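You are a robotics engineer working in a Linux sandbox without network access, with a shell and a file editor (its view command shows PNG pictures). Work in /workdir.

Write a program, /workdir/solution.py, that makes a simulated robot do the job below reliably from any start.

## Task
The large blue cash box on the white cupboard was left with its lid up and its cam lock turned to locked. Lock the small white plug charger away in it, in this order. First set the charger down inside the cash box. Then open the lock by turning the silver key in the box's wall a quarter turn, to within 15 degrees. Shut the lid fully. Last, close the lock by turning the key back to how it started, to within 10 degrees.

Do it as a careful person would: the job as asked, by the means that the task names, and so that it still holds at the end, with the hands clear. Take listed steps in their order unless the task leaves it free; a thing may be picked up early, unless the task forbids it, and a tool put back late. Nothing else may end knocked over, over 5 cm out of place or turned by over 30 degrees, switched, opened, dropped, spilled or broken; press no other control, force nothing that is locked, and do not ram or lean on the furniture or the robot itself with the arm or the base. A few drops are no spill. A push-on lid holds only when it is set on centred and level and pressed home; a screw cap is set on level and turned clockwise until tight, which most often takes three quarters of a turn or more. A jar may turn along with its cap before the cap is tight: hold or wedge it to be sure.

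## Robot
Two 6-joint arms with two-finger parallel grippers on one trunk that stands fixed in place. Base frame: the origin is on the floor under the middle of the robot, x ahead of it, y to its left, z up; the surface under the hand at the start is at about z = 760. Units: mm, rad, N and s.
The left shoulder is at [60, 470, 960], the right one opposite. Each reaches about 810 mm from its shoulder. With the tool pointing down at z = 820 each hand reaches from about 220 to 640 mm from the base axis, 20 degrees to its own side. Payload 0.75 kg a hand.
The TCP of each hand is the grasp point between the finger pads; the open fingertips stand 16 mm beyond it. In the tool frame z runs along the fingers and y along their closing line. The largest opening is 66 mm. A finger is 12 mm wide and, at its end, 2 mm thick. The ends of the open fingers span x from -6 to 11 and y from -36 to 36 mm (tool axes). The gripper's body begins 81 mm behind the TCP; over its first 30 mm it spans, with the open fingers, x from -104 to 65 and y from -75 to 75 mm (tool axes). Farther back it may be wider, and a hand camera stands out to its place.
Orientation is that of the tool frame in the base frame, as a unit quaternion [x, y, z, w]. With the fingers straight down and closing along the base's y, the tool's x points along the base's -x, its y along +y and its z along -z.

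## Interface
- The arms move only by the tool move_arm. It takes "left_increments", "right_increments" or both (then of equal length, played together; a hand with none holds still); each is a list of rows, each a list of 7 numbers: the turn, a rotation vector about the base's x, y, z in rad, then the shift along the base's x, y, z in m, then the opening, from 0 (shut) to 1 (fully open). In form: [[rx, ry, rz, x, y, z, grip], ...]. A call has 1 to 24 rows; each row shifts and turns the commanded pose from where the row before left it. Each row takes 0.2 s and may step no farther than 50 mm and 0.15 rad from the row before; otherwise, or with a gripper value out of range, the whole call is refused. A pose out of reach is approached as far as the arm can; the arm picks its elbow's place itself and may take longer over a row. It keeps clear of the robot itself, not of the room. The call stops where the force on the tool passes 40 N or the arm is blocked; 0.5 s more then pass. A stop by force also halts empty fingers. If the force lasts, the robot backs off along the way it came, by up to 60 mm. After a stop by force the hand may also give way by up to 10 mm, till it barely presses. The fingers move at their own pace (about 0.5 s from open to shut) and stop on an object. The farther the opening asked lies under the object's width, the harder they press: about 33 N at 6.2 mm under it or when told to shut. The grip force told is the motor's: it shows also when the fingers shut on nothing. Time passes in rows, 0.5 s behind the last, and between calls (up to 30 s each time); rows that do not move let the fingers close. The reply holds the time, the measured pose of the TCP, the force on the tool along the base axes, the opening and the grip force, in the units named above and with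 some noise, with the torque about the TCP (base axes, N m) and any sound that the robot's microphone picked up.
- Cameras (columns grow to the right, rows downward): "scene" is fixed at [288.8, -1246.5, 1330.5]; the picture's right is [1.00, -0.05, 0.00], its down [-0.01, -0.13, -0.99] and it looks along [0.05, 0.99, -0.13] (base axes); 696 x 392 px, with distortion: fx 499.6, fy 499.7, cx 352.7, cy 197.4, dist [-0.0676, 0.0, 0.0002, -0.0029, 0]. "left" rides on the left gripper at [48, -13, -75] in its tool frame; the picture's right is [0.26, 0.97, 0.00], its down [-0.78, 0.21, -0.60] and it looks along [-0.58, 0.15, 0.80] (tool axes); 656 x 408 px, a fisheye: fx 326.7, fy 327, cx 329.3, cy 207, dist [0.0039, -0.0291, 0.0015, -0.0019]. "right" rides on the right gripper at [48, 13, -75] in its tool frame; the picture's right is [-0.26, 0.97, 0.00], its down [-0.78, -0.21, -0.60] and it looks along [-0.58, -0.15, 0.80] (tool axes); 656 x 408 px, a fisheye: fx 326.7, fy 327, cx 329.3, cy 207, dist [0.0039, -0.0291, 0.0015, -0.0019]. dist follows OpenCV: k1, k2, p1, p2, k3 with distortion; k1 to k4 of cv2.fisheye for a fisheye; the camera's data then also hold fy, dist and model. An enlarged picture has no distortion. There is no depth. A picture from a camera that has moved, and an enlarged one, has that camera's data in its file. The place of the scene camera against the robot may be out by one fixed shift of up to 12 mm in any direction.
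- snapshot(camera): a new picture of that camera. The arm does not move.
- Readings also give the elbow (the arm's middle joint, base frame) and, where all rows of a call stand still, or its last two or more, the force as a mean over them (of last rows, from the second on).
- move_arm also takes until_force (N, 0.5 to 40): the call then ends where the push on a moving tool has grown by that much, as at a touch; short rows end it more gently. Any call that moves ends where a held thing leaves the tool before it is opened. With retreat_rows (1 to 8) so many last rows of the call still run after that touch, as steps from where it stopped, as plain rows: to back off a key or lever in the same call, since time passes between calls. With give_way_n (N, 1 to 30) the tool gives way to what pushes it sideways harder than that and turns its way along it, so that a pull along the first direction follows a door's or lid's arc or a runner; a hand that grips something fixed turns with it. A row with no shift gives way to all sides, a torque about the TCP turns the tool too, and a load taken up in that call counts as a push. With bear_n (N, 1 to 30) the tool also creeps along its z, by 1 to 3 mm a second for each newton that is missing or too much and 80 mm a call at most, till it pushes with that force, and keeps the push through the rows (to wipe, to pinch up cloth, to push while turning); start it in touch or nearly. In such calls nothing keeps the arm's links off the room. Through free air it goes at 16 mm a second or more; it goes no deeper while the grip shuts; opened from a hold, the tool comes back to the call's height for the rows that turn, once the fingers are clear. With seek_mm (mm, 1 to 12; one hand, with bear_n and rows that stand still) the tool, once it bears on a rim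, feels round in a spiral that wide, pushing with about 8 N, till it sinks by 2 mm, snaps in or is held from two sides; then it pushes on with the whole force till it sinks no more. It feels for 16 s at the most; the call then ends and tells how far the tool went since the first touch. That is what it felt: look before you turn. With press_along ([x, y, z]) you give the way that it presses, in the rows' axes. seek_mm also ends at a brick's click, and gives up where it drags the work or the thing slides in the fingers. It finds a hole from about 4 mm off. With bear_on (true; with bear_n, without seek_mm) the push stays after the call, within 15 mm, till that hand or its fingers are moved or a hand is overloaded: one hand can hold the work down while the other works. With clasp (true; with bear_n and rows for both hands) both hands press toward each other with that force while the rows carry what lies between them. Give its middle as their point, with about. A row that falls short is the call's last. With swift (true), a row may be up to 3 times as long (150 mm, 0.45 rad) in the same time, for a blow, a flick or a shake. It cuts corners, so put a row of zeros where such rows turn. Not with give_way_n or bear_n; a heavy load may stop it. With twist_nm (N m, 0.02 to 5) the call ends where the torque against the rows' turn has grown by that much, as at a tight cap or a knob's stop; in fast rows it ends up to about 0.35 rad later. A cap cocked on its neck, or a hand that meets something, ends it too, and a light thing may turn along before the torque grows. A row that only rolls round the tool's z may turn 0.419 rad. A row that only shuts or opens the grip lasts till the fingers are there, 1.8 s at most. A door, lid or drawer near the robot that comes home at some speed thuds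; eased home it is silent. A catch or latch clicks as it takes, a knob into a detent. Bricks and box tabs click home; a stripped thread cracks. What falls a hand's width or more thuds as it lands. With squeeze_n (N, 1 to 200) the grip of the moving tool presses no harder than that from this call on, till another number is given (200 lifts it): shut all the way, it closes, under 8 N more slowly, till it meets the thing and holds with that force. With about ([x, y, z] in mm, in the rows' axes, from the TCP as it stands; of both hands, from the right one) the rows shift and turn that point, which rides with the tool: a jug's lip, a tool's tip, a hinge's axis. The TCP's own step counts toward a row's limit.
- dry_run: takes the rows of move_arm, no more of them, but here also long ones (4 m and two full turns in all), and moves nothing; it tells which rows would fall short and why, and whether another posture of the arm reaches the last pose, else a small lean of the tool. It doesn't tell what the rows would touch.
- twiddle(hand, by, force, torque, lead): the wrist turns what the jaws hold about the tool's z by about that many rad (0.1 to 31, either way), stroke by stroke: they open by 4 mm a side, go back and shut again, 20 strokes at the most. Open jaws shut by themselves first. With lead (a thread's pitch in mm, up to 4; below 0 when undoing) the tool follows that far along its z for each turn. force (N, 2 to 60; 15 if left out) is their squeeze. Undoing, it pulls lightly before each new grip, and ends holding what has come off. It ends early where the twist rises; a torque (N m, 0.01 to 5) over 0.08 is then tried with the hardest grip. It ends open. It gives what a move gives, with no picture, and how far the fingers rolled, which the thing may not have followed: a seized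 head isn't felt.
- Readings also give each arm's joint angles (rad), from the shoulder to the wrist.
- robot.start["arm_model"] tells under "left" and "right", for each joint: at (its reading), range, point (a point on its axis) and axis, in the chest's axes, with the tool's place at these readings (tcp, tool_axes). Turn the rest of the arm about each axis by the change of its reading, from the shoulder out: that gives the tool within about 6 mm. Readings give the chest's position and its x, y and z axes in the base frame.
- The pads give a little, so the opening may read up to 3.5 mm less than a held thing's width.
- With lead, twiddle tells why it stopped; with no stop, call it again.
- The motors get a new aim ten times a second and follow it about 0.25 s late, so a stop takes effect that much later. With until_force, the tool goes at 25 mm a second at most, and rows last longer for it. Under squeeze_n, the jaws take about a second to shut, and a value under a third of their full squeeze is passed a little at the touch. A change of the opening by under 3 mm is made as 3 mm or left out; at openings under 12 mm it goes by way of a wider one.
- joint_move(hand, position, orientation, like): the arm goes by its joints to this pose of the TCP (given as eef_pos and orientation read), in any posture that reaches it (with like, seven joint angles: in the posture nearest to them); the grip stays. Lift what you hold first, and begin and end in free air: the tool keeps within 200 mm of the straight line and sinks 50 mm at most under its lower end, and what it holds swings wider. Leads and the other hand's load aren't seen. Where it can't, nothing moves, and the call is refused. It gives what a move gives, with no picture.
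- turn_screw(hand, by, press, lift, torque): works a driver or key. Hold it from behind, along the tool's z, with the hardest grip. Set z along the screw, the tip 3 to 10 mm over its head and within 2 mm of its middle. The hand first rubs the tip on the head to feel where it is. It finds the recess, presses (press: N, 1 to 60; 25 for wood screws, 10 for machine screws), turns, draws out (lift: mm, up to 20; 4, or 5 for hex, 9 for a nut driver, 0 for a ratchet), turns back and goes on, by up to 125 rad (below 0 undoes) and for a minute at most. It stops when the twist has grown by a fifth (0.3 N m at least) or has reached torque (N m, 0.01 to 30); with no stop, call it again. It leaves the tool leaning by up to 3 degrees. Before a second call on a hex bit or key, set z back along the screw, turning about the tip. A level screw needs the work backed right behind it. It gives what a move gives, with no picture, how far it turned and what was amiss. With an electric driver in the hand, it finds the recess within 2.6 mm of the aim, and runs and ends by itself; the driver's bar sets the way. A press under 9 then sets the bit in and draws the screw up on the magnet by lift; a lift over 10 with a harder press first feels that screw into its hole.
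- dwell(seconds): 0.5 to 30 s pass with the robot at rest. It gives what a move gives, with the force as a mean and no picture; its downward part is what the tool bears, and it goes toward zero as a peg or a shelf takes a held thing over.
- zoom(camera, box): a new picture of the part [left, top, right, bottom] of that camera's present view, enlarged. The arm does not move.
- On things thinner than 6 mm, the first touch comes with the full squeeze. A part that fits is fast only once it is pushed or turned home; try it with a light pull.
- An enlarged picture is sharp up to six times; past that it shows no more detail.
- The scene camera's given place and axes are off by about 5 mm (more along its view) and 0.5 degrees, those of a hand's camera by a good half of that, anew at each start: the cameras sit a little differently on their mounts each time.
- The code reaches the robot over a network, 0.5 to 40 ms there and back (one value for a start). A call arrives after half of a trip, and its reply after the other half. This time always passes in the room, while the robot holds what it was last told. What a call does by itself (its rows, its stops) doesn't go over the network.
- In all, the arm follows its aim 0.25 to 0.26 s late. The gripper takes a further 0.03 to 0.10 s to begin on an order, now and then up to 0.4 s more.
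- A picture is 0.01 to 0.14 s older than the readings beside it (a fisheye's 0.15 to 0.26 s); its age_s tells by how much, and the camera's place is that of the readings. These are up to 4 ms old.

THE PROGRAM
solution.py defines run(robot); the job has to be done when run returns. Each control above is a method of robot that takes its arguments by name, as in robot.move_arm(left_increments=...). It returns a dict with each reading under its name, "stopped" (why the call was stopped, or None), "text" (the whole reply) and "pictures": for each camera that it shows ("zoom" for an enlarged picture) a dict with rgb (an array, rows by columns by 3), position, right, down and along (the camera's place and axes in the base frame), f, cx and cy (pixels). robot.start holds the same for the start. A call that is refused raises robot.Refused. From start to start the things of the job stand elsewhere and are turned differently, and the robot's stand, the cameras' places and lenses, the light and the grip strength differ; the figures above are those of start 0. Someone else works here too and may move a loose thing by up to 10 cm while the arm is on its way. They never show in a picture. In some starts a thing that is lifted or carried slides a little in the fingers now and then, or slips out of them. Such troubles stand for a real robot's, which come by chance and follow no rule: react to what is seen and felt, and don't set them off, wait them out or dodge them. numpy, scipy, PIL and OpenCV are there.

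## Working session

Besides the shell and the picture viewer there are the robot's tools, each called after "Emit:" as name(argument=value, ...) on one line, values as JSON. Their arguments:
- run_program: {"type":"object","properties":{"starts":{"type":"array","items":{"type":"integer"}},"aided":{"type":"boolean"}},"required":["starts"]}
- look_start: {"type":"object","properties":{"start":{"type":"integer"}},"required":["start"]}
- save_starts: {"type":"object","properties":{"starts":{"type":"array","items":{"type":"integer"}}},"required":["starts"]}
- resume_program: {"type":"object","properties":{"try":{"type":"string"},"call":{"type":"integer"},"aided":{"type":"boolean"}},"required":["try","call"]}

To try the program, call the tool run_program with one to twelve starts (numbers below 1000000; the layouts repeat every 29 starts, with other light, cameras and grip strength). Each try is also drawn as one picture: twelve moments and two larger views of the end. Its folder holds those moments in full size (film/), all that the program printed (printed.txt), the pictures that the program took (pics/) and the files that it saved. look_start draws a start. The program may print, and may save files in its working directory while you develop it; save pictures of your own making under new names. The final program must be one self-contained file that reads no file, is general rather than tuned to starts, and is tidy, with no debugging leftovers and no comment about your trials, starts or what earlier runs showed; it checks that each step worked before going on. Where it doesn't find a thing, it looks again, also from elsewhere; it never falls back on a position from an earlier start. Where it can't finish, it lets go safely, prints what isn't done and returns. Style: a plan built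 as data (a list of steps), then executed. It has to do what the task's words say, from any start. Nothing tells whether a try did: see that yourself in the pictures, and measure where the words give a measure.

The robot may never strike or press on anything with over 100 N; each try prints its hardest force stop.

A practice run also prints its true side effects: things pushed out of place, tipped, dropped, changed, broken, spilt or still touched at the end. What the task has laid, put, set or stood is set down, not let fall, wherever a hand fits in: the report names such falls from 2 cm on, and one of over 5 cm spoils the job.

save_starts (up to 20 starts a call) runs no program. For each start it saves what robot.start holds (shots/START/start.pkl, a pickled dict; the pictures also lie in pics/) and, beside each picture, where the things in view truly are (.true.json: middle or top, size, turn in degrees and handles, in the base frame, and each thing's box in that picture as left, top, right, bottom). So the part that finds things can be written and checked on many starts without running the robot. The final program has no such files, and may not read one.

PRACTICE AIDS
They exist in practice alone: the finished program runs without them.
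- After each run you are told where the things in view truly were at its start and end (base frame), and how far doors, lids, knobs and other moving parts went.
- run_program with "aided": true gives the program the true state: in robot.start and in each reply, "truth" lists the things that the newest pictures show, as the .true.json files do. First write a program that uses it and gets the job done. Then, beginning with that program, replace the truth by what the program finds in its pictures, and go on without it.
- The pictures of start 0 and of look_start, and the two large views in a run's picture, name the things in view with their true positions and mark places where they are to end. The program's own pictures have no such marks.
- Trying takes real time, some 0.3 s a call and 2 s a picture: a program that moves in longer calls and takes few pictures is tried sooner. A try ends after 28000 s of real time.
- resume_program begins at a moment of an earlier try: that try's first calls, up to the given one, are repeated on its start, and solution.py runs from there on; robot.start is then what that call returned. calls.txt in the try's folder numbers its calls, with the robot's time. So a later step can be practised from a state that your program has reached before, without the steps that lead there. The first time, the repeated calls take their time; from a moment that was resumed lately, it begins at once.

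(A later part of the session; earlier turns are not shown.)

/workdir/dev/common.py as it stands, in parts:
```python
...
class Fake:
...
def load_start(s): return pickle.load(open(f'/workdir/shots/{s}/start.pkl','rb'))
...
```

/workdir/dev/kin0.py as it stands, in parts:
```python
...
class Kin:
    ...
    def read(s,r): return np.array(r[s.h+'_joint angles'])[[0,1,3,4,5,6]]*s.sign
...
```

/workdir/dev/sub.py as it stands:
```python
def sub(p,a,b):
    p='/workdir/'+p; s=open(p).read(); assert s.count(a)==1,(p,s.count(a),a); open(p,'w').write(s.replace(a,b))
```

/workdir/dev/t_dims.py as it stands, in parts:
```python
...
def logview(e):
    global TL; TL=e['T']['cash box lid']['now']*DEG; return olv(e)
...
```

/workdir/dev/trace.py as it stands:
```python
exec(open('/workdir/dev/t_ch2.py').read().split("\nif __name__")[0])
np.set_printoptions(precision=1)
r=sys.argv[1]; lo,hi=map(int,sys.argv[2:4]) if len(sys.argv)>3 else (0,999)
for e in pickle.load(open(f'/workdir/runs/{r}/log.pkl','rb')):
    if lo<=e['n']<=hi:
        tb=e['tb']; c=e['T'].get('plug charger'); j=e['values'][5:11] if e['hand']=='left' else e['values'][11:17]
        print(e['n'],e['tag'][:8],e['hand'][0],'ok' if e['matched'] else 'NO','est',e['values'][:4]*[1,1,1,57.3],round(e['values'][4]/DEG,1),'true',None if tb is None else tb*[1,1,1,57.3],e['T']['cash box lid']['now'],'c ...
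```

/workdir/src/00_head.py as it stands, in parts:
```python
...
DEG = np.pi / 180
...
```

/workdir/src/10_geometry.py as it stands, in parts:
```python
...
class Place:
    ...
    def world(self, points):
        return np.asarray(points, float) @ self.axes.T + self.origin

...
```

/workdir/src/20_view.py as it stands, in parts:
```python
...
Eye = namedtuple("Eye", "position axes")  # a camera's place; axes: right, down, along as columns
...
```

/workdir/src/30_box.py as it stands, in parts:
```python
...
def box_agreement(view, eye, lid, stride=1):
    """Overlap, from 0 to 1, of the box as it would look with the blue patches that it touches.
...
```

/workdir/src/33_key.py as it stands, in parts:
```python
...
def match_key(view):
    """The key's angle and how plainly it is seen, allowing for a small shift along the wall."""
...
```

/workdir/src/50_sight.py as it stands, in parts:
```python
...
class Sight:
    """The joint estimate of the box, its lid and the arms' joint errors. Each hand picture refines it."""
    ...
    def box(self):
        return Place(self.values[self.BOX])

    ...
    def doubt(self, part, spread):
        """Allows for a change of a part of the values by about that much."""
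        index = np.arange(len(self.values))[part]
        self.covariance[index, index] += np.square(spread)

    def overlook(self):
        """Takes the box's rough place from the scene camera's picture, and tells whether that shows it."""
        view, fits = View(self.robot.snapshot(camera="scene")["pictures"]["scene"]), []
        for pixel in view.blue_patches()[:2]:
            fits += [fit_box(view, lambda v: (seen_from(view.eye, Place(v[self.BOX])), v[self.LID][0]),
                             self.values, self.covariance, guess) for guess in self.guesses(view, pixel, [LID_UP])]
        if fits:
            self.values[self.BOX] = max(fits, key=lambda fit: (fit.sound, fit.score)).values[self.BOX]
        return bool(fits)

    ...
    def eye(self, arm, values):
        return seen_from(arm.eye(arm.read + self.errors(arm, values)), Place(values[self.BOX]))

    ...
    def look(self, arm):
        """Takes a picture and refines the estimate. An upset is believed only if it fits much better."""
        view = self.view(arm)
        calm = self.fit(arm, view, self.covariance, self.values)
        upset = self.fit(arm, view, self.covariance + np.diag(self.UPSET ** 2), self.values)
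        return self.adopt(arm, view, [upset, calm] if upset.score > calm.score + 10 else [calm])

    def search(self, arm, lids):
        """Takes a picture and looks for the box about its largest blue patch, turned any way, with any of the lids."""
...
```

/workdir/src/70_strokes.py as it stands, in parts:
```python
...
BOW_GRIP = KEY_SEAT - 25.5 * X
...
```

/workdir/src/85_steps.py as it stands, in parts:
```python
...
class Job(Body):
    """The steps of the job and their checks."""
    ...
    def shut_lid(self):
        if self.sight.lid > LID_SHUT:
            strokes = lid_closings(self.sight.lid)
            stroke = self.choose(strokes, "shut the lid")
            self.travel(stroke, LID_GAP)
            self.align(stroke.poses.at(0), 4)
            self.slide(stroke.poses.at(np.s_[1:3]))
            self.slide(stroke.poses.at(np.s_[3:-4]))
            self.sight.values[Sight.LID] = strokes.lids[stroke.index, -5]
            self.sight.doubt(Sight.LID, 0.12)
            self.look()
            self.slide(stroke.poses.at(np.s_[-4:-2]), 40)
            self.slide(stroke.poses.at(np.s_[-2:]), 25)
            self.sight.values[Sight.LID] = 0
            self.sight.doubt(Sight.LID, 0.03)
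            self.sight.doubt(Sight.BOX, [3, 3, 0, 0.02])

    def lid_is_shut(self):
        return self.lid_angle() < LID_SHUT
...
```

Emit:
run_program(starts=[70,51,52,43,47,54,55,56,57], aided=true)

```text
start 70: the program ran to its end; ended at 203 s after 87 calls; force stops 0; side effects: none; picture: runs/032_start70/film.png
truly, at the start (base frame, mm): plug charger middle [480.0, -72.0, 907.0], turned -42.0 degrees; cash box key middle [471.0, 300.0, 948.0], turned to 0.0 degrees (shut 0.0, open 90.0); cash box lid middle [637.0, 220.0, 1060.0], turned to 85.0 degrees (shut 0.0, open 105.0); cash box middle [559.0, 258.0, 930.0], turned -116.0 degrees
truly, at the end (base frame, mm): cash box key middle [476.0, 302.0, 948.0], turned to 0.0 degrees (shut 0.0, open 90.0); cash box lid middle [561.0, 257.0, 969.0], turned to -0.0 degrees (shut 0.0, open 105.0); cash box middle [562.0, 257.0, 930.0], turned -118.0 degrees
truly, parts that move: cash box key turns from 0 (shut) to 90 (open) degrees: 0 at the start, 0 to 90 on the way, 0 at the end; cash box lid turns from 0 (shut) to 105 (open) degrees: 85 at the start, -0 to 105 on the way, -0 at the end; packing cupboard door turns from 0 (shut) to 108 (open) degrees: 0 at the start, 0 to 0 on the way, 0 at the end; ink pad lid turns from 0 (shut) to 115 (open) degrees: 110 at the start, 110 to 110 on the way, 110 at the end
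  ch 18l r200 s0.35 [ 1. -5. -0.] 2;  ch 20l r100 s0.45 [ 0. -5. -0.] 5;
 move l 2.4+1.9 lean 36 tilt -5 skew 0;  tr 24? s0.52 d5;  tr 26? s0.57 d2;  gap 28 35.7;  tr 37 s0.52 d5;  gap 50 2.7;open_lock True n 55 t 127 key 90 lid 105.6 [true box [561. 257.] -27.4 lid 105.0 key 90.0]
  gap 79 9.2;close_lock True n 84 t 192 key 1 lid -0.1 [true box [563. 256.] -27.7 lid -0.0 key 0.0]
The charger is locked away.
unmatched [(24, 'stow_ch'), (26, 'stow_ch')]

start 51: the program ran to its end; ended at 220 s after 90 calls; force stops 0; side effects: none; picture: runs/032_start51/film.png
truly, at the start (base frame, mm): plug charger middle [495.0, 14.0, 907.0], turned 34.0 degrees; cash box key middle [383.0, 305.0, 948.0], turned to 0.0 degrees (shut 0.0, open 90.0); cash box lid middle [559.0, 251.0, 1060.0], turned to 85.0 degrees (shut 0.0, open 105.0); cash box middle [477.0, 276.0, 930.0], turned -107.0 degrees
truly, at the end (base frame, mm): cash box key middle [384.0, 304.0, 948.0], turned to 0.0 degrees (shut 0.0, open 90.0); cash box lid middle [478.0, 279.0, 969.0], turned to -0.0 degrees (shut 0.0, open 105.0); cash box middle [479.0, 278.0, 930.0], turned -105.0 degrees
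truly, parts that move: cash box key turns from 0 (shut) to 90 (open) degrees: 0 at the start, 0 to 90 on the way, 0 at the end; cash box lid turns from 0 (shut) to 105 (open) degrees: 85 at the start, -0 to 105 on the way, -0 at the end; packing cupboard door turns from 0 (shut) to 108 (open) degrees: 0 at the start, 0 to 0 on the way, 0 at the end
  ch 19l r200 s0.54 [ 1. -4. -0.] 0;  ch 21l r100 s0.58 [-0. -5. -0.] 2;
 move l 3.5+1.2 lean 24 tilt 15 skew -10;  tr 24? s0.58 d4;  tr 26? s0.57 d2;  gap 28 38.0;  tr 39 s0.57 d4;  gap 51 4.2;open_lock True n 56 t 138 key 90 lid 105.1 [true box [478. 278.] -17.7 lid 105.0 key 90.0]
  gap 82 6.8;close_lock True n 87 t 207 key 0 lid -0.1 [true box [480. 278.] -15.3 lid -0.0 key 0.0]
The charger is locked away.
unmatched [(24, 'stow_ch'), (26, 'stow_ch')]

start 52: the program ran to its end; ended at 288 s after 127 calls; force stops 0; side effects: none; picture: runs/032_start52/film.png
truly, at the start (base frame, mm): plug charger middle [526.0, -168.0, 907.0], turned -156.0 degrees; cash box key middle [452.0, 252.0, 948.0], turned to 0.0 degrees (shut 0.0, open 90.0); cash box lid middle [604.0, 148.0, 1060.0], turned to 85.0 degrees (shut 0.0, open 105.0); cash box middle [533.0, 197.0, 930.0], turned -124.0 degrees
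truly, at the end (base frame, mm): cash box key middle [453.0, 255.0, 948.0], turned to 0.0 degrees (shut 0.0, open 90.0); cash box lid middle [529.0, 194.0, 969.0], turned to -0.0 degrees (shut 0.0, open 105.0); cash box middle [530.0, 194.0, 930.0], turned -129.0 degrees
truly, parts that move: cash box key turns from 0 (shut) to 90 (open) degrees: 0 at the start, 0 to 90 on the way, 0 at the end; cash box lid turns from 0 (shut) to 105 (open) degrees: 85 at the start, -0 to 105 on the way, -0 at the end; ink pad lid turns from 0 (shut) to 115 (open) degrees: 110 at the start, 110 to 110 on the way, 110 at the end; postal scale tare button slides from 0 (shut) to 2 (open) mm: -0 at the start, -0 to -0 on the way, -0 at the end; packing cupboard door turns from 0 (shut) to 108 (open) degrees: 0 at the start, 0 to 0 on the way, 0 at the end
  ch 18l r200 s0.18 [-228.  -23.   -0.] 30;  ch 22r r200 s0.53 [ 4. -5. -0.] -3;  ch 24r r100 s0.46 [ 4. -5. -0.] -3;
 move r 1.9+6.1 lean 36 tilt 0 skew 0;  tr 26 s0.56 d2;  tr 28? s0.56 d1;  gap 30 35.0;
 move l 1.8+1.1 lean 24 tilt 5 skew 0;  tr 42? s0.52 d7;  tr 44? s0.49 d6;  gap 46 35.5;  STOP call 47 stopped in row 10 (left hand): the held thing left the tool; the commanded pose is now the measured one
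set the charger down in the box: the left arm was stopped (stopped in row 10 (left hand): the held thing left the tool; the commanded pose is now the measured one)
  ch 53l r200 s0.41 [ 1. -3. -0.] -2;  ch 55l r100 s0.43 [ 1. -4. -0.] 3;
 move l 2.0+1.1 lean 24 tilt 10 skew 0;  tr 58 s0.52 d1;  tr 60? s0.51 d2;  gap 62 36.8;  tr 71 s0.52 d6;  gap 84 2.7;open_lock True n 89 t 198 key 89 lid 105.2 [true box [528. 192.] -37.4 lid 105.0 key 90.0]
  gap 119 8.3;close_lock True n 124 t 277 key 0 lid 0.0 [true box [531. 193.] -38.7 lid -0.0 key 0.0]
The charger is locked away.
unmatched [(28, 'stow_ch'), (42, 'stow_ch'), (44, 'stow_ch'), (60, 'stow_ch')]

start 43: the program ran to its end; ended at 201 s after 85 calls; force stops 0; side effects: none; picture: runs/032_start43/film.png
truly, at the start (base frame, mm): plug charger middle [482.0, 54.0, 907.0], turned -83.0 degrees; cash box key middle [427.0, 216.0, 948.0], turned to -0.0 degrees (shut 0.0, open 90.0); cash box lid middle [598.0, 285.0, 1060.0], turned to 85.0 degrees (shut 0.0, open 105.0); cash box middle [518.0, 252.0, 930.0], turned -68.0 degrees
truly, at the end (base frame, mm): cash box key middle [427.0, 218.0, 948.0], turned to 0.0 degrees (shut 0.0, open 90.0); cash box lid middle [517.0, 253.0, 969.0], turned to -0.0 degrees (shut 0.0, open 105.0); cash box middle [518.0, 253.0, 930.0], turned -69.0 degrees
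truly, parts that move: cash box key turns from 0 (shut) to 90 (open) degrees: -0 at the start, -0 to 90 on the way, 0 at the end; cash box lid turns from 0 (shut) to 105 (open) degrees: 85 at the start, -0 to 105 on the way, -0 at the end; packing cupboard door turns from 0 (shut) to 108 (open) degrees: 0 at the start, 0 to 0 on the way, 0 at the end
  ch 21l r200 s0.64 [-3. -0. -0.] 0;  ch 23l r100 s0.62 [-3. -1. -0.] 2;
 move l 1.8+0.6 lean 12 tilt 0 skew 0;  tr 25 s0.68 d3;  tr 27 s0.66 d1;  gap 29 34.8;  tr 39 s0.67 d3;  gap 51 1.9;open_lock True n 56 t 132 key 90 lid 104.5 [true box [519. 254.] 21.3 lid 105.0 key 90.0]
  gap 77 6.3;close_lock True n 82 t 192 key 1 lid 0.1 [true box [519. 254.] 21.4 lid -0.0 key 0.0]
The charger is locked away.
unmatched []

start 47: the program ran to its end; ended at 186 s after 85 calls; force stops 0; side effects: none; picture: runs/032_start47/film.png
truly, at the start (base frame, mm): plug charger middle [539.0, 8.0, 907.0], turned -73.0 degrees; cash box key middle [465.0, 178.0, 948.0], turned to 0.0 degrees (shut 0.0, open 90.0); cash box lid middle [619.0, 280.0, 1060.0], turned to 85.0 degrees (shut 0.0, open 105.0); cash box middle [547.0, 232.0, 930.0], turned -56.0 degrees
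truly, at the end (base frame, mm): cash box key middle [465.0, 179.0, 948.0], turned to 0.0 degrees (shut 0.0, open 90.0); cash box lid middle [546.0, 232.0, 969.0], turned to -0.0 degrees (shut 0.0, open 105.0); cash box middle [547.0, 232.0, 930.0], turned -57.0 degrees
truly, parts that move: cash box key turns from 0 (shut) to 90 (open) degrees: 0 at the start, 0 to 90 on the way, 0 at the end; cash box lid turns from 0 (shut) to 105 (open) degrees: 85 at the start, -0 to 105 on the way, -0 at the end; packing cupboard door turns from 0 (shut) to 108 (open) degrees: 0 at the start, 0 to 0 on the way, 0 at the end
  ch 21l r200 s0.60 [-3. -1. -0.] 2;  ch 23l r100 s0.56 [-4. -1. -0.] 3;
 move l 3.5+1.1 lean 24 tilt -15 skew 0;  tr 25 s0.63 d2;  tr 27? s0.63 d1;  gap 29 37.7;  tr 39 s0.73 d6;  gap 51 1.9;open_lock True n 56 t 118 key 89 lid 104.1 [true box [548. 232.] 33.0 lid 105.0 key 90.0]
  gap 78 6.5;close_lock True n 83 t 178 key 0 lid 0.1 [true box [548. 233.] 32.8 lid -0.0 key 0.0]
The charger is locked away.
unmatched [(27, 'stow_ch')]

start 54: the program ran to its end; ended at 390 s after 172 calls; force stops 0; side effects: none; picture: runs/032_start54/film.png
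truly, at the start (base frame, mm): plug charger middle [418.0, -146.0, 907.0], turned 138.0 degrees; cash box key middle [457.0, 143.0, 948.0], turned to 0.0 degrees (shut 0.0, open 90.0); cash box lid middle [537.0, 308.0, 1060.0], turned to 85.0 degrees (shut 0.0, open 105.0); cash box middle [499.0, 231.0, 930.0], turned -26.0 degrees
truly, at the end (base frame, mm): cash box key middle [456.0, 139.0, 948.0], turned to 0.0 degrees (shut 0.0, open 90.0); cash box lid middle [491.0, 230.0, 969.0], turned to -0.0 degrees (shut 0.0, open 105.0); cash box middle [491.0, 230.0, 930.0], turned -21.0 degrees
truly, parts that move: cash box key turns from 0 (shut) to 90 (open) degrees: 0 at the start, 0 to 90 on the way, 0 at the end; cash box lid turns from 0 (shut) to 105 (open) degrees: 85 at the start, -0 to 105 on the way, -0 at the end; ink pad lid turns from 0 (shut) to 115 (open) degrees: 110 at the start, 110 to 110 on the way, 110 at the end; postal scale tare button slides from 0 (shut) to 2 (open) mm: -0 at the start, -0 to -0 on the way, -0 at the end; packing cupboard door turns from 0 (shut) to 108 (open) degrees: 0 at the start, 0 to 0 on the way, 0 at the end
  ch 20l r200 s0.22 [23. 87. -0.] 134;  ch 25r r200 s0.48 [-6. -2. -0.] -1;  ch 28r r100 s0.41 [-10.  -1.  -0.] -3;
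 move r 1.2+5.6 lean 12 tilt -5 skew 0;  tr 30? s0.65 d4;  tr 32? s0.18 d8;set the charger down in the box: the charger is not where it was seen
  ch 39r r200 s0.47 [-10.  -1.  -0.] -3;  ch 41r r100 s0.56 [-11.  -1.  -0.] -3;
 move r 1.3+5.4 lean 12 tilt 0 skew 0;  tr 43? s0.59 d4;  tr 45? s0.52 d1;  gap 47 35.0;
 move l 1.8+1.1 lean 24 tilt 0 skew 0;  tr 58? s0.69 d4;  tr 60? s0.68 d2;  gap 62 35.0;  tr 72 s0.76 d4;  gap 87 2.8;open_lock True n 92 t 216 key 91 lid 104.6 [true box [497. 232.] 62.0 lid 105.0 key 90.0]
  gap 120 6.6;close the lock: the key cannot be made out
close the lock: the key does not stand as it was seen
  gap 165 2.1;close_lock True n 169 t 382 key 1 lid 0.2 [true box [492. 231.] 68.6 lid -0.0 key 0.0]
The charger is locked away.
unmatched [(30, 'stow_ch'), (32, 'stow_ch'), (43, 'stow_ch'), (45, 'stow_ch'), (58, 'stow_ch'), (60, 'stow_ch'), (125, 'close_l')]

start 55: the program ran to its end; ended at 200 s after 91 calls; force stops 0; side effects: none; picture: runs/032_start55/film.png
truly, at the start (base frame, mm): plug charger middle [409.0, -102.0, 907.0], turned 118.0 degrees; cash box key middle [411.0, 180.0, 948.0], turned to 0.0 degrees (shut 0.0, open 90.0); cash box lid middle [595.0, 180.0, 1060.0], turned to 85.0 degrees (shut 0.0, open 105.0); cash box middle [509.0, 180.0, 930.0], turned -90.0 degrees
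truly, at the end (base frame, mm): cash box key middle [413.0, 188.0, 948.0], turned to 0.0 degrees (shut 0.0, open 90.0); cash box lid middle [510.0, 183.0, 969.0], turned to -0.0 degrees (shut 0.0, open 105.0); cash box middle [511.0, 183.0, 930.0], turned -93.0 degrees
truly, parts that move: cash box key turns from 0 (shut) to 90 (open) degrees: 0 at the start, 0 to 90 on the way, 0 at the end; cash box lid turns from 0 (shut) to 105 (open) degrees: 85 at the start, -0 to 105 on the way, -0 at the end; ink pad lid turns from 0 (shut) to 115 (open) degrees: 110 at the start, 110 to 110 on the way, 110 at the end; packing cupboard door turns from 0 (shut) to 108 (open) degrees: 0 at the start, 0 to 0 on the way, 0 at the end
  ch 19l r200 s0.18 [-21.  63.  -0.] 165;  ch 23r r200 s0.45 [-1. -6. -0.] 0;  ch 25r r100 s0.38 [-1. -6. -0.] -4;
 move l 2.7+1.9 lean 36 tilt 0 skew -10;  tr 29? s0.54 d5;  tr 31? s0.67 d1;  gap 33 36.8;  tr 42 s0.67 d4;  gap 53 1.8;open_lock True n 58 t 127 key 90 lid 105.0 [true box [512. 183.] -3.2 lid 105.0 key 90.0]
  gap 84 6.7;close_lock True n 89 t 192 key 1 lid 0.0 [true box [512. 183.] -3.2 lid -0.0 key 0.0]
The charger is locked away.
unmatched [(29, 'stow_ch'), (31, 'stow_ch')]

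start 56: the program ran to its end; ended at 288 s after 127 calls; force stops 0; side effects: none; picture: runs/032_start56/film.png
truly, at the start (base frame, mm): plug charger middle [551.0, -56.0, 907.0], turned 138.0 degrees; cash box top [546.0, 187.0, 898.0], turned -94.0 degrees; cash box key middle [439.0, 194.0, 948.0], turned to -0.0 degrees (shut 0.0, open 90.0); cash box lid middle [623.0, 183.0, 1060.0], turned to 85.0 degrees (shut 0.0, open 105.0); cash box middle [537.0, 188.0, 930.0], turned -94.0 degrees
truly, at the end (base frame, mm): cash box key middle [442.0, 194.0, 948.0], turned to 0.0 degrees (shut 0.0, open 90.0); cash box lid middle [539.0, 187.0, 969.0], turned to -0.0 degrees (shut 0.0, open 105.0)
truly, parts that move: cash box key turns from 0 (shut) to 90 (open) degrees: -0 at the start, -0 to 90 on the way, 0 at the end; cash box lid turns from 0 (shut) to 105 (open) degrees: 85 at the start, -0 to 105 on the way, -0 at the end; ink pad lid turns from 0 (shut) to 115 (open) degrees: 110 at the start, 110 to 110 on the way, 110 at the end; postal scale tare button slides from 0 (shut) to 2 (open) mm: -0 at the start, -0 to -0 on the way, -0 at the end; packing cupboard door turns from 0 (shut) to 108 (open) degrees: 0 at the start, 0 to 0 on the way, 0 at the end
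  ch 19l r200 s0.28 [-1. -6. -0.] 6;  ch 23r r200 s0.44 [-0. -6. -0.] -1;  ch 25r r100 s0.49 [-0. -5. -0.] -3;
 move l 7.8+1.6 lean 48 tilt 5 skew 0;  tr 29 s0.19 d11;set the charger down in the box: the charger is not where it was seen
  ch 35r r200 s0.36 [ 0. -5. -0.] -3;  ch 38r r100 s0.60 [ 0. -6. -0.] -3;
 move r 2.7+18.7 lean 36 tilt -10 skew 0;  tr 42? s0.50 d4;  tr 44? s0.57 d1;  gap 46 36.8;
 move l 4.1+1.8 lean 36 tilt 15 skew 0;  tr 58? s0.56 d5;  tr 60? s0.49 d2;  gap 62 37.8;  tr 73 s0.68 d4;  gap 84 1.8;open_lock True n 89 t 213 key 90 lid 105.1 [true box [540. 188.] -4.8 lid 105.0 key 90.0]
  gap 119 6.4;close_lock True n 124 t 279 key 0 lid 0.1 [true box [541. 187.] -4.4 lid -0.0 key 0.0]
The charger is locked away.
unmatched [(42, 'stow_ch'), (44, 'stow_ch'), (58, 'stow_ch'), (60, 'stow_ch')]

start 57: the program ran to its end; ended at 287 s after 125 calls; force stops 0; side effects: none; picture: runs/032_start57/film.png
truly, at the start (base frame, mm): plug charger middle [557.0, -99.0, 907.0], turned -131.0 degrees; cash box top [607.0, 235.0, 898.0], turned -36.0 degrees; cash box key middle [544.0, 149.0, 948.0], turned to -0.0 degrees (shut 0.0, open 90.0); cash box lid middle [652.0, 298.0, 1060.0], turned to 85.0 degrees (shut 0.0, open 105.0)
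truly, at the end (base frame, mm): cash box key middle [548.0, 146.0, 948.0], turned to 0.0 degrees (shut 0.0, open 90.0); cash box lid middle [604.0, 225.0, 969.0], turned to -0.0 degrees (shut 0.0, open 105.0)
truly, parts that move: cash box key turns from 0 (shut) to 90 (open) degrees: -0 at the start, -0 to 90 on the way, 0 at the end; cash box lid turns from 0 (shut) to 105 (open) degrees: 85 at the start, -0 to 105 on the way, -0 at the end; ink pad lid turns from 0 (shut) to 115 (open) degrees: 110 at the start, 110 to 110 on the way, 110 at the end; packing cupboard door turns from 0 (shut) to 108 (open) degrees: 0 at the start, 0 to 0 on the way, 0 at the end
  ch 20l r200 s0.48 [-2. -4. -0.] -1;  ch 22l r100 s0.30 [-3. -5. -0.] -4;  ch 26r r200 s0.48 [ 1. -2. -0.] -4;  ch 28r r100 s0.40 [-3.  1. -0.] 1;
 move r 6.7+15.2 lean 48 tilt 5 skew 0;  tr 30 s0.36 d3;  tr 32 s0.41 d7;  gap 34 35.9;  STOP call 35 stopped in row 8 (right hand): the held thing left the tool; the commanded pose is now the measured one
set the charger down in the box: the right arm was stopped (stopped in row 8 (right hand): the held thing left the tool; the commanded pose is now the measured one)
  ch 43r r200 s0.60 [-5. -1. -0.] -1;  ch 45r r100 s0.37 [-5. -1. -0.] 6;
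 move r 6.8+10.2 lean 48 tilt 5 skew 0;  tr 47 s0.42 d3;  tr 49? s0.36 d3;  gap 51 35.9;
 move l 2.3+0.9 lean 24 tilt -10 skew 0;  tr 62 s0.55 d2;  tr 64 s0.50 d1;  gap 66 36.3;  tr 76 s0.64 d7;  gap 88 3.9;open_lock True n 93 t 216 key 90 lid 104.9 [true box [603. 228.] 54.0 lid 105.0 key 90.0]
  gap 117 6.9;close_lock True n 122 t 279 key 1 lid 0.1 [true box [606. 227.] 54.9 lid -0.0 key 0.0]
The charger is locked away.
unmatched [(49, 'stow_ch')]
```

```bash
cd /workdir && export OMP_NUM_THREADS=1 OPENBLAS_NUM_THREADS=1 && cat dev/showch.py; python3 - <<'E'
import pickle,numpy as np
np.set_printoptions(precision=1,suppress=True,linewidth=200)
L=pickle.load(open('runs/032_start54/log.pkl','rb'))
for e in L:
    if e['n']>72: 
        j=e['values'][5:11] if e['hand']=='left' else e['values'][11:17]
        print(e['n'],e['tag'][:5],e['hand'][0],int(e['matched']),e['tb']*[1,1,1,57.3],e['values'][:5]*[1,1,1,57.3,57.3],e['T']['cash box lid']['now'],e['T']['cash box key']['now'],j*57.3,e['values'][17:]*57.3)
E
python3 dev/showch.py 032_start54:112,116,118,125,128,131
```

```text
exec(open('/workdir/dev/t_ch2.py').read().split("\nif __name__")[0])
ims=[]
for a in sys.argv[1:]:
    r,ns=a.split(':'); L={e['n']:e for e in pickle.load(open(f'/workdir/runs/{r}/log.pkl','rb'))}
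    for n in map(int,ns.split(',')):
        n=min(L,key=lambda m:abs(m-n)); e=L[n]; v=logview(e); im=np.uint8(e['pic']['rgb']).copy(); im[~v.clear]=im[~v.clear]//2+[60,0,0]
        if 'found' in e and e['found'][0] is not None: draw_ch(v,Charger(*e['found']),im,(0,200,0))
        else: draw_box(v,v.eye,e['values'][4],im)
        cv2.putText(im,f"{r} {n} {e['matched']}",(5,20),0,.6,(0,255,0),2); ims.append(im)
sheet(ims,cols=2 if len(ims)<=6 else 3 if len(ims)<=12 else 4,scale=1 if len(ims)<=6 else .75 if len(ims)<=12 else .55)
73 draw_ l 1 [500.3 232.1 895.   64.1] [500.3 233.2 889.9  64.1 105.1] 105.0 0.0 [ 0.5  0.1  0.3 -1.1  0.8 -0.8] [ 0.2 -0.1  0.7  0.2 -0.4 -0.1]
77 open_ r 1 [500.3 232.1 895.   64.1] [499.5 233.3 891.3  64.2 105.2] 105.0 0.0 [ 0.3  0.2  0.1 -2.8  2.2  1.9] [ 0.4  0.4 -0.2  0.2  0.3 -0. ]
79 open_ r 1 [500.3 232.1 895.   64.1] [499.4 233.3 891.4  64.2 105.2] 105.0 0.0 [ 0.3  0.2  0.  -2.8  2.2  1.9] [ 0.4  0.5 -0.2  0.2  0.3 -0. ]
81 open_ r 1 [500.3 232.1 895.   64.1] [499.4 233.3 891.6  64.2 105.2] 105.0 0.0 [ 0.3  0.2  0.  -2.8  2.2  1.9] [ 0.4  0.5 -0.2  0.2  0.3 -0. ]
83 open_ r 1 [500.3 232.1 895.   64.1] [499.3 233.2 891.6  64.2 105.3] 105.0 0.0 [ 0.3  0.2  0.  -2.8  2.2  1.9] [ 0.4  0.4 -0.3  0.2  0.2  0. ]
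85 open_ r 1 [500.3 232.1 895.   64.1] [499.1 232.9 891.7  64.2 105.3] 105.0 0.0 [ 0.3  0.2  0.  -2.7  2.3  1.9] [ 0.4  0.5 -0.3  0.2  0.1  0.1]
92 open_ r 1 [497.3 231.6 895.   62. ] [497.3 230.9 891.4  62.2 104.7] 105.0 90.0 [ 0.3  0.2  0.1 -2.8  2.2  2. ] [ 0.4  0.2 -0.  -0.1 -0.1  0.3]
97 shut_ l 1 [497.3 231.6 895.   62. ] [498.  229.7 892.2  62.2 104.7] 105.0 90.0 [ 0.5  0.1 -0.  -1.3  1.2 -0.5] [ 0.3  0.2  0.2 -0.5  0.4  0.1]
101 shut_ l 1 [497.3 231.6 895.   62. ] [497.5 229.7 892.1  62.2  27. ] 27.1 90.0 [ 0.5  0.1  0.  -1.3  1.3 -0.6] [ 0.1  0.2  0.1 -0.2  0.2 -0.1]
104 shut_ l 1 [497.3 231.6 895.   62. ] [496.9 230.6 892.2  62.   -0. ] -0.0 90.0 [ 0.5  0.1  0.  -1.2  1.3 -0.6] [ 0.   0.3  0.  -0.1  0.1 -0. ]
108 close r 1 [497.3 231.6 895.   62. ] [496.8 230.5 892.1  61.9  -0.1] -0.0 90.0 [ 0.4  0.1  0.2 -2.8  2.2  2.1] [ 0.3 -0.   0.2 -0.1 -0.   0.1]
110 close r 1 [497.3 231.6 895.   62. ] [496.6 230.3 892.1  61.9  -0.1] -0.0 90.0 [ 0.4  0.1  0.2 -2.8  2.2  2.1] [ 0.3 -0.1  0.2 -0.  -0.1  0.2]
112 close r 1 [497.3 231.6 895.   62. ] [496.6 230.3 892.1  61.9  -0.1] -0.0 90.0 [ 0.4  0.1  0.2 -2.8  2.2  2.1] [ 0.3 -0.   0.2 -0.  -0.1  0.2]
114 close r 1 [497.3 231.6 895.   62. ] [496.5 230.2 892.1  61.8  -0.1] -0.0 90.0 [ 0.4  0.   0.3 -2.8  2.2  2.1] [ 0.3 -0.1  0.2 -0.  -0.1  0.2]
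116 close r 1 [497.3 231.6 895.   62. ] [496.5 230.  892.   61.8  -0.1] -0.0 90.0 [ 0.4  0.   0.3 -2.8  2.2  2.1] [ 0.3 -0.1  0.2 -0.  -0.1  0.2]
118 close r 1 [497.3 231.6 895.   62. ] [496.5 230.  892.   61.8  -0.1] -0.0 90.0 [ 0.4  0.   0.3 -2.9  2.2  2.1] [ 0.3 -0.1  0.3 -0.  -0.1  0.3]
125 close r 0 [491.7 231.3 895.   68.6] [496.5 230.  892.   61.8  -0.1] -0.0 0.0 [ 0.4  0.   0.3 -2.9  2.2  2.1] [ 0.1 -0.   0.1 -0.  -0.   0.1]
129 close l 1 [491.7 231.3 895.   68.6] [493.1 231.4 891.4  62.9  -0.2] -0.0 0.0 [ 0.6  0.1  0.1 -1.3  1.1 -0.3] [ 0.   0.3 -0.   0.2 -0.6  1.1]
133 close r 1 [491.7 231.3 895.   68.6] [492.9 229.5 891.5  62.9  -0.2] -0.0 0.0 [ 0.5  0.2  0.2 -2.9  2.1  2.3] [ 0.3  0.5 -0.3  0.1 -0.7  0.7]
138 close l 1 [491.7 231.3 895.   68.6] [492.8 230.  891.5  67.9  -0.6] -0.0 0.0 [ 0.6  0.1  0.1 -1.3  1.1 -0.3] [-0.2  0.  -0.2 -0.2  0.3  0.2]
142 close r 1 [491.7 231.3 895.   68.6] [493.7 229.8 891.5  68.3  -0.3] -0.0 0.0 [ 0.5  0.2  0.2 -2.9  2.1  2.3] [-0.   0.1 -0.  -0.  -0.  -0. ]
144 close r 1 [491.7 231.3 895.   68.6] [493.9 229.6 891.5  68.3  -0.2] -0.0 0.0 [ 0.5  0.2  0.2 -2.9  2.1  2.3] [ 0.1  0.1 -0.1 -0.   0.  -0.1]
146 close r 1 [491.7 231.3 895.   68.6] [493.9 229.2 891.5  68.4  -0.3] -0.0 0.0 [ 0.5  0.2  0.2 -2.9  2.1  2.3] [ 0.1  0.1 -0.   0.  -0.1  0.1]
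151 close l 1 [491.7 231.3 895.   68.6] [493.4 229.8 891.4  68.3  -0.2] -0.0 0.0 [ 0.6  0.1  0.  -1.3  1.1 -0.3] [-0.1 -0.  -0.1 -0.1 -0.1 -0. ]
155 close r 1 [491.7 231.3 895.   68.6] [492.9 229.  891.2  68.3  -0. ] -0.0 0.0 [ 0.5  0.1  0.2 -2.9  2.1  2.3] [-0.1  0.  -0.  -0.2  0.1  0. ]
157 close r 1 [491.7 231.3 895.   68.6] [492.8 228.6 891.   68.4   0. ] -0.0 0.0 [ 0.5  0.1  0.3 -3.   2.1  2.4] [-0.1  0.1  0.  -0.2  0.3  0.1]
159 close r 1 [491.7 231.3 895.   68.6] [497.3 231.1 891.1  67.6   0.3] -0.0 0.0 [ 0.5  0.1  0.3 -3.   2.   2.4] [ 0.1  0.6 -0.3  0.3 -0.8  0.1]
161 close r 1 [491.7 231.3 895.   68.6] [497.7 232.6 891.1  67.3   0.2] -0.0 0.0 [ 0.5  0.1  0.3 -3.   2.   2.4] [ 0.1  0.6 -0.4  0.4 -1.   0.1]
163 close r 1 [491.7 231.3 895.   68.6] [496.4 232.  891.2  67.4   0.2] -0.0 0.0 [ 0.5  0.1  0.3 -2.9  2.   2.4] [ 0.   0.6 -0.3  0.4 -1.1  0.1]
169 close r 1 [491.7 231.3 895.   68.6] [495.9 230.5 891.1  68.1   0.2] -0.0 0.0 [ 0.5  0.1  0.3 -2.9  2.   2.4] [ 0.   0.3 -0.1  0.2 -0.5  0.1]
```

View /workdir/dev/p.png

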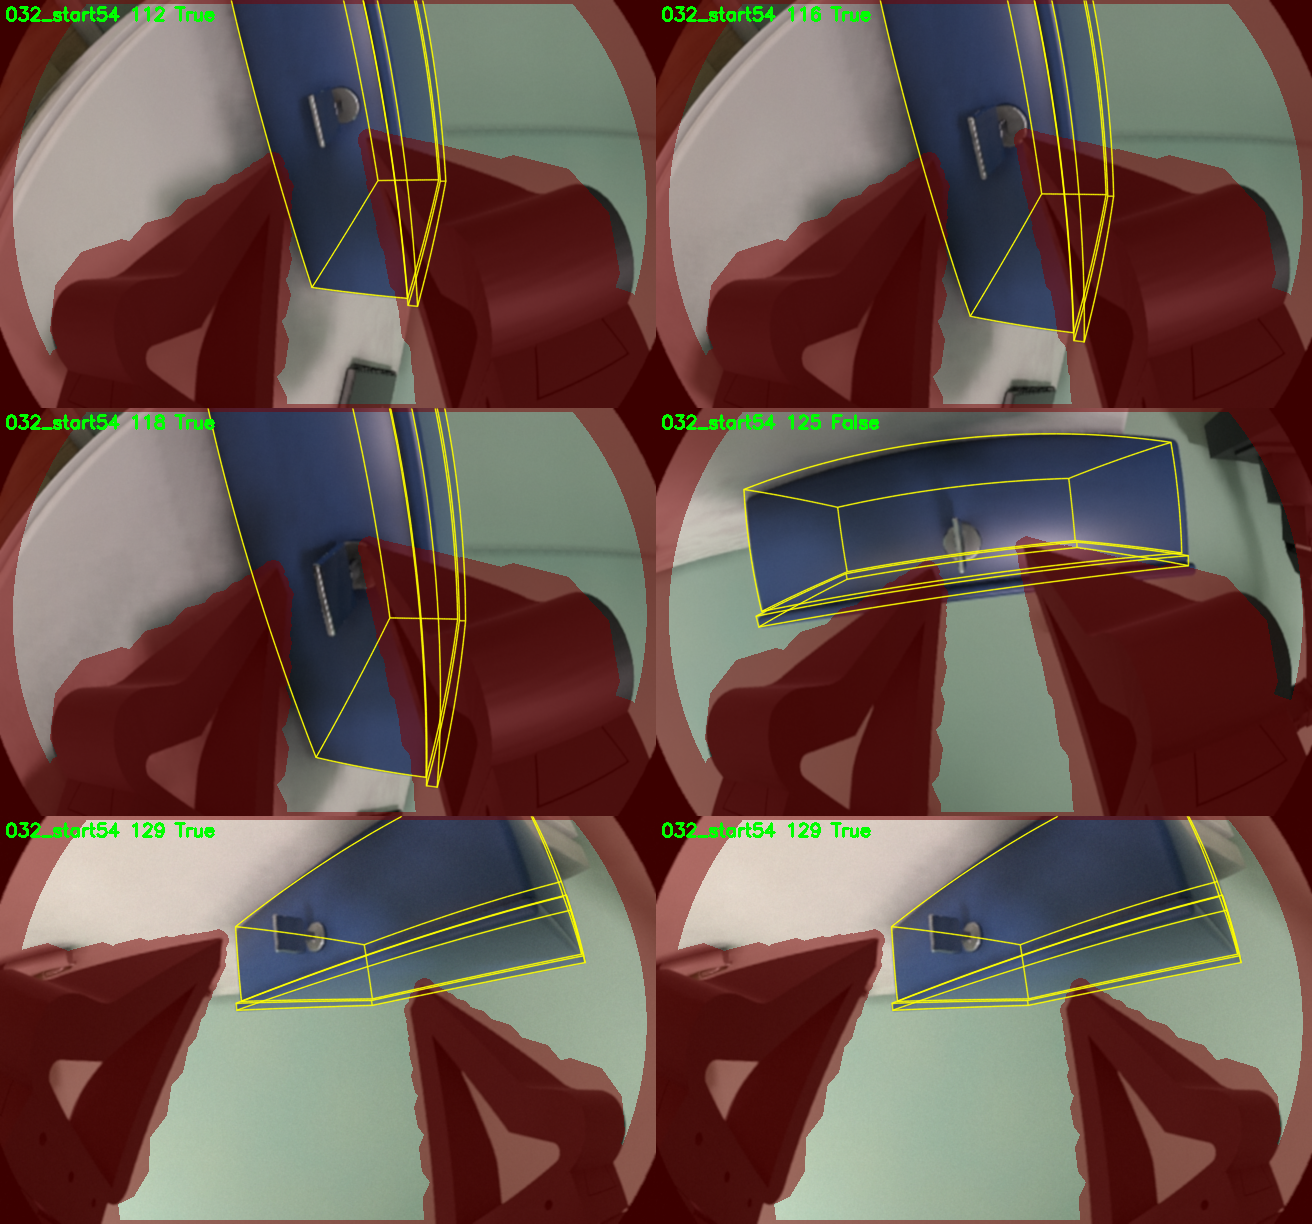

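```bash
cd /workdir && export OMP_NUM_THREADS=1 OPENBLAS_NUM_THREADS=1 && sed -n 1,14p dev/t_ch2.py | cut -c1-260; cat > dev/t_piv.py <<'E'
exec(open('/workdir/dev/t_ch2.py').read().split("\nif __name")[0])
import re
np.set_printoptions(precision=1)
def trial(r,spread):
    s=int(re.search(r'start(\d+)',r).group(1)); L=pickle.load(open(f'/workdir/runs/{r}/log.pkl','rb')); out=[]
    J=Job(Fake(load_start(s%29)))
    for a,e in zip(L,L[1:]):
        if abs(e['T']['cash box key']['now']-a['T']['cash box key']['now'])>40:
            S=J.sight; arm=J.arms[e['hand']=='right']; S.values,S.covariance=e['prior'][0].copy(),e['prior'][1].copy(); arm.read=e['read']; arm.camera=Eye(*e['camera']); arm.gap=e['gap']
            v=logview(e); S.view=lambda arm:v; v.matched=False
            lever=np.r_[np.cross(Z,S.box.origin-S.box.world(BOW_GRIP)),1]*spread
            S.covariance[:4,:4]+=np.outer(lever,lever)
            S.look(arm); ang,sc=match_key(v)
            out.append(f"{int(v.matched)} turn {(e['tb']-a['tb'])[3]/DEG:5.1f} err {((S.values[3]-a['values'][3])-(e['tb']-a['tb'])[3])/DEG:5.1f} key {ang/DEG-e['T']['cash box key']['now']:4.0f} s{sc:.2f}")
    return out
for r in sorted(x.split('/')[3] for x in glob.glob('/workdir/runs/03[02]_start*/log.pkl')):
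    for sp in (0,.1): print(r if sp==0 else ' '*11,sp and '.1' or '0 ',' | '.join(trial(r,sp)))
E
python3 dev/t_piv.py
```

```text
exec(open('/workdir/dev/show.py').read().split("if __name__")[0])
def truth_ch(e):
    c=e['T'].get('plug charger'); tb=Place(e['tb']); ax=turn(2,c['yaw']*DEG-tb.yaw)
    return Charger(tb.local(np.array(c['centre'],float))*[1,1,0]+[0,0,12]-8.5*ax[:,0],ax,1)
def draw_ch(v,c,im,col):
    b=corners((-CHARGER_SIZE/2,CHARGER_SIZE/2))@c.axes.T+c.centre
    for a,bb in [*b[BLOCK_EDGES],*(PRONGS@c.axes.T+c.centre)]:
        cv2.line(im,*[tuple(np.int32(np.clip(p,-2000,2000)*16).tolist()) for p in v.project(np.array([a,bb]))],col,1,cv2.LINE_AA,4)
    return im
def views(pat='01[5-9]_*',tags=('box','survey')):
    for f in sorted(glob.glob(f'/workdir/runs/{pat}/log.pkl')):
        for e in pickle.load(open(f,'rb')):
            if e['tag'] in tags and e['tb'] is not None and 'plug charger' in e['T']: yield f[14:-8],e
if __name__=='__main__':
030_start29 0  1 turn  -1.6 err   0.5 key   -0 s0.65 | 1 turn   1.3 err  -0.9 key    0 s0.61
            .1 1 turn  -1.6 err   0.3 key   -1 s0.65 | 1 turn   1.3 err  -0.2 key    1 s0.62
030_start30 0  1 turn  -0.6 err   0.2 key   -0 s0.62 | 1 turn   0.3 err  -0.2 key    1 s0.61
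            .1 1 turn  -0.6 err   0.1 key   -0 s0.62 | 1 turn   0.3 err   0.3 key    1 s0.61
030_start32 0  1 turn  -1.3 err   0.8 key   -1 s0.65 | 1 turn   0.9 err  -0.9 key    1 s0.58
            .1 1 turn  -1.3 err   0.6 key   -1 s0.65 | 1 turn   0.9 err  -0.6 key    0 s0.58
030_start33 0  1 turn  -1.3 err   0.9 key   -0 s0.63 | 1 turn  -0.3 err   0.3 key    2 s0.61
            .1 1 turn  -1.3 err   0.8 key    0 s0.62 | 1 turn  -0.3 err   0.5 key    2 s0.61
030_start34 0  1 turn  -1.7 err   1.1 key   -0 s0.60 | 1 turn   0.6 err  -0.3 key    1 s0.58
            .1 1 turn  -1.7 err   1.2 key   -0 s0.60 | 1 turn   0.6 err   0.1 key    1 s0.59
030_start37 0  1 turn  -2.0 err   0.6 key    0 s0.60 | 1 turn  -0.3 err  -0.2 key    0 s0.49
            .1 1 turn  -2.0 err   0.5 key    0 s0.61 | 1 turn  -0.3 err  -0.3 key    0 s0.49
030_start41 0  1 turn  -1.4 err   0.5 key   -0 s0.60 | 1 turn  11.5 err  -2.3 key    2 s0.57
            .1 1 turn  -1.4 err   0.5 key   -0 s0.60 | 1 turn  11.5 err  -1.2 key    1 s0.57
030_start42 0  1 turn  -0.4 err   0.2 key    1 s0.55 | 1 turn  -0.9 err   0.1 key    1 s0.67
            .1 1 turn  -0.4 err   0.2 key    1 s0.55 | 1 turn  -0.9 err  -0.2 key    1 s0.67
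032_start43 0  1 turn   0.0 err  -0.4 key    0 s0.63 | 1 turn   0.1 err  -0.3 key    1 s0.61
            .1 1 turn   0.0 err  -0.4 key    0 s0.63 | 1 turn   0.1 err  -0.1 key    1 s0.61
032_start47 0  1 turn  -0.5 err   0.4 key   -1 s0.64 | 1 turn   0.0 err  -0.1 key    0 s0.54
            .1 1 turn  -0.5 err   0.4 key   -1 s0.64 | 1 turn   0.0 err   0.2 key    0 s0.53
032_start51 0  1 turn  -0.7 err   0.2 key   -0 s0.61 | 1 turn   2.7 err  -1.9 key   -0 s0.59
            .1 1 turn  -0.7 err   0.2 key   -0 s0.61 | 1 turn   2.7 err  -0.5 key   -0 s0.61
032_start52 0  1 turn  -3.4 err   0.8 key   -1 s0.50 | 1 turn  -1.3 err   0.2 key   -0 s0.64
            .1 1 turn  -3.4 err  -0.2 key   -1 s0.49 | 1 turn  -1.3 err   0.1 key    1 s0.64
032_start54 0  1 turn  -2.1 err   0.2 key    1 s0.63 | 1 turn   6.5 err  -0.4 key   -0 s0.39
            .1 1 turn  -2.1 err   0.1 key    1 s0.63 | 1 turn   6.5 err  -1.1 key   -0 s0.39
032_start55 0  1 turn  -3.2 err   1.7 key   -0 s0.58 | 1 turn   0.0 err  -0.1 key    1 s0.59
            .1 1 turn  -3.2 err   1.8 key   -0 s0.57 | 1 turn   0.0 err   0.0 key    1 s0.59
032_start56 0  1 turn  -1.0 err  -0.1 key   -0 s0.61 | 1 turn   0.3 err  -0.4 key    0 s0.53
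            .1 1 turn  -1.0 err  -0.3 key   -0 s0.61 | 1 turn   0.3 err   0.4 key    1 s0.53
032_start57 0  1 turn  -0.2 err  -0.0 key    0 s0.65 | 1 turn   1.1 err  -1.0 key    0 s0.35
            .1 1 turn  -0.2 err  -0.0 key    0 s0.65 | 1 turn   1.1 err  -1.3 key    0 s0.35
032_start70 0  1 turn  -1.8 err   0.2 key    0 s0.50 | 1 turn  -0.4 err   0.7 key    0 s0.56
            .1 1 turn  -1.8 err  -0.3 key    0 s0.50 | 1 turn  -0.4 err   0.7 key    0 s0.56
```

```bash
cd /workdir && export OMP_NUM_THREADS=1 OPENBLAS_NUM_THREADS=1 && sed -i '/^for r in sorted/,$d' dev/t_piv.py && cat >> dev/t_piv.py <<'E'
for r in ('032_start54','030_start41'):
    for sp in (0,.1):
        for i in range(6): print(r,sp,trial(r,sp)[1])
E
python3 dev/t_piv.py
```

```text
032_start54 0 1 turn   6.5 err  -0.4 key   -0 s0.39
032_start54 0 1 turn   6.5 err  -0.4 key   -0 s0.39
032_start54 0 1 turn   6.5 err  -0.4 key   -0 s0.39
032_start54 0 1 turn   6.5 err  -0.4 key   -0 s0.39
032_start54 0 1 turn   6.5 err  -0.4 key   -0 s0.39
032_start54 0 1 turn   6.5 err  -0.4 key   -0 s0.39
032_start54 0.1 1 turn   6.5 err  -1.1 key   -0 s0.39
032_start54 0.1 1 turn   6.5 err  -1.1 key   -0 s0.39
032_start54 0.1 1 turn   6.5 err  -1.1 key   -0 s0.39
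032_start54 0.1 1 turn   6.5 err  -1.1 key   -0 s0.39
032_start54 0.1 1 turn   6.5 err  -1.1 key   -0 s0.39
032_start54 0.1 1 turn   6.5 err  -1.1 key   -0 s0.39
030_start41 0 1 turn  11.5 err  -2.3 key    2 s0.57
030_start41 0 1 turn  11.5 err  -2.4 key    2 s0.57
030_start41 0 1 turn  11.5 err  -2.5 key    2 s0.57
030_start41 0 1 turn  11.5 err  -2.4 key    2 s0.57
030_start41 0 1 turn  11.5 err  -2.4 key    2 s0.57
030_start41 0 1 turn  11.5 err  -2.5 key    2 s0.57
030_start41 0.1 1 turn  11.5 err  -1.2 key    1 s0.57
030_start41 0.1 1 turn  11.5 err  -1.2 key    1 s0.57
030_start41 0.1 1 turn  11.5 err  -1.2 key    1 s0.57
030_start41 0.1 1 turn  11.5 err  -1.2 key    1 s0.57
030_start41 0.1 1 turn  11.5 err  -1.2 key    1 s0.57
030_start41 0.1 1 turn  11.5 err  -1.2 key    1 s0.57
```

```bash
cd /workdir && export OMP_NUM_THREADS=1 OPENBLAS_NUM_THREADS=1 && cat > dev/t_piv2.py <<'E'
exec(open('/workdir/dev/t_ch2.py').read().split("\nif __name")[0])
np.set_printoptions(precision=1)
L=pickle.load(open(f'/workdir/runs/032_start54/log.pkl','rb')); i=[e['n'] for e in L].index(125); a,e=L[i-1],L[i]
ofit=Sight.fit
def fit(self,arm,view,cov,g):
    f=ofit(self,arm,view,cov,g); print(f"  score {f.score:.1f} sound {f.sound} agree {box_agreement(view,self.eye(arm,f.values),f.values[4]):.2f} yaw {f.values[3]/DEG:.1f}",end=''); return f
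Sight.fit=fit
for sp in (0,0,0,0,0,0,.1,.1,.1,.1,.1,.1):
    R=Fake(load_start(54)); J=Job(R); S=J.sight; arm=J.arms[1]; R.pics={'right':e['pic']}
    S.values,S.covariance=e['prior'][0].copy(),e['prior'][1].copy(); arm.read=e['read']; arm.camera=Eye(*e['camera']); arm.gap=e['gap']; S.posture=a['read']
    lever=np.r_[np.cross(Z,S.box.origin-S.box.world(BOW_GRIP)),1]*sp; S.covariance[:4,:4]+=np.outer(lever,lever)
    print(sp,S.look(arm).matched)
E
python3 dev/t_piv2.py
```

```text
  score 27.1 sound False agree 0.97 yaw 62.6  score 36.8 sound True agree 0.99 yaw 67.80 False
  score 27.8 sound False agree 0.97 yaw 62.6  score 36.8 sound True agree 0.99 yaw 67.80 False
  score 27.2 sound False agree 0.97 yaw 62.6  score 36.8 sound True agree 0.99 yaw 67.80 False
  score 27.3 sound False agree 0.97 yaw 62.6  score 36.8 sound True agree 0.99 yaw 67.80 False
  score 27.2 sound False agree 0.97 yaw 62.7  score 36.9 sound True agree 0.99 yaw 67.80 False
  score 27.1 sound False agree 0.97 yaw 62.6  score 36.9 sound True agree 0.99 yaw 67.80 False
  score 35.9 sound True agree 0.99 yaw 68.8  score 37.0 sound True agree 0.99 yaw 68.20.1 True
  score 35.9 sound True agree 0.99 yaw 68.8  score 37.0 sound True agree 0.99 yaw 68.20.1 True
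  score 35.9 sound True agree 0.99 yaw 68.8  score 37.1 sound True agree 0.99 yaw 68.30.1 True
  score 35.9 sound True agree 0.99 yaw 68.8  score 37.0 sound True agree 0.99 yaw 68.30.1 True
  score 35.9 sound True agree 0.99 yaw 68.8  score 37.0 sound True agree 0.99 yaw 68.20.1 True
  score 35.9 sound True agree 0.99 yaw 68.8  score 37.1 sound True agree 0.99 yaw 68.20.1 True
```

```bash
cd /workdir && export OMP_NUM_THREADS=1 OPENBLAS_NUM_THREADS=1 && python3 - <<'E'
import sys; sys.path.insert(0,'dev')
from sub import sub
sub('src/50_sight.py','''    def overlook(self):''','''    def doubt_pivot(self, point, spread):
        """Allows for a turn of the box about one of its points by about that much."""
        change = spread * np.r_[np.cross(self.box.axes @ point, Z), 1]
        self.covariance[self.BOX, self.BOX] += np.outer(change, change)

    def overlook(self):''')
sub('src/85_steps.py','''        self.sight.doubt(Sight.BOX, [3, 3, 0, 0.02])
        self.sight.doubt(Sight.LID, 0.01)
''','''        self.sight.doubt(Sight.BOX, [3, 3, 0, 0])
        self.sight.doubt_pivot(BOW_GRIP, 0.08)
        self.sight.doubt(Sight.LID, 0.01)
''')
E
for a in "030_start30 22 30" "032_start54 28 39" "032_start56 25 35"; do python3 dev/trace.py $a | sed 's/est.*ch (/ch (/; s/ j .*//'; done; python3 dev/showch.py 030_start30:26 032_start54:30,32 032_start56:29 032_start57:22,30
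```

```text
22 stow_cha l ok ch ([479.0, 23.0, 907.0], -74.0)
24 stow_cha l ok ch ([479.0, 23.0, 907.0], -74.0)
26 stow_cha l ok ch ([467.0, -30.0, 907.0], -74.0)
28 stow_cha l ok ch ([467.0, -30.0, 907.0], -74.0)
30 stow_cha l ok ch ([467.0, -30.0, 907.0], -74.0)
28 stow_cha r ok ch ([418.0, -146.0, 907.0], 138.0)
30 stow_cha r NO ch ([418.0, -146.0, 907.0], 138.0)
32 stow_cha r NO ch ([455.0, -203.0, 907.0], 138.0)
36 stow_cha l ok ch ([455.0, -203.0, 907.0], 138.0)
39 stow_cha r ok ch ([455.0, -203.0, 907.0], 138.0)
25 stow_cha r ok ch ([551.0, -56.0, 907.0], 138.0)
29 stow_cha l ok ch ([551.0, -124.0, 907.0], 140.0)
32 stow_cha l ok ch ([551.0, -124.0, 907.0], 140.0)
35 stow_cha r ok ch ([551.0, -124.0, 907.0], 140.0)
```

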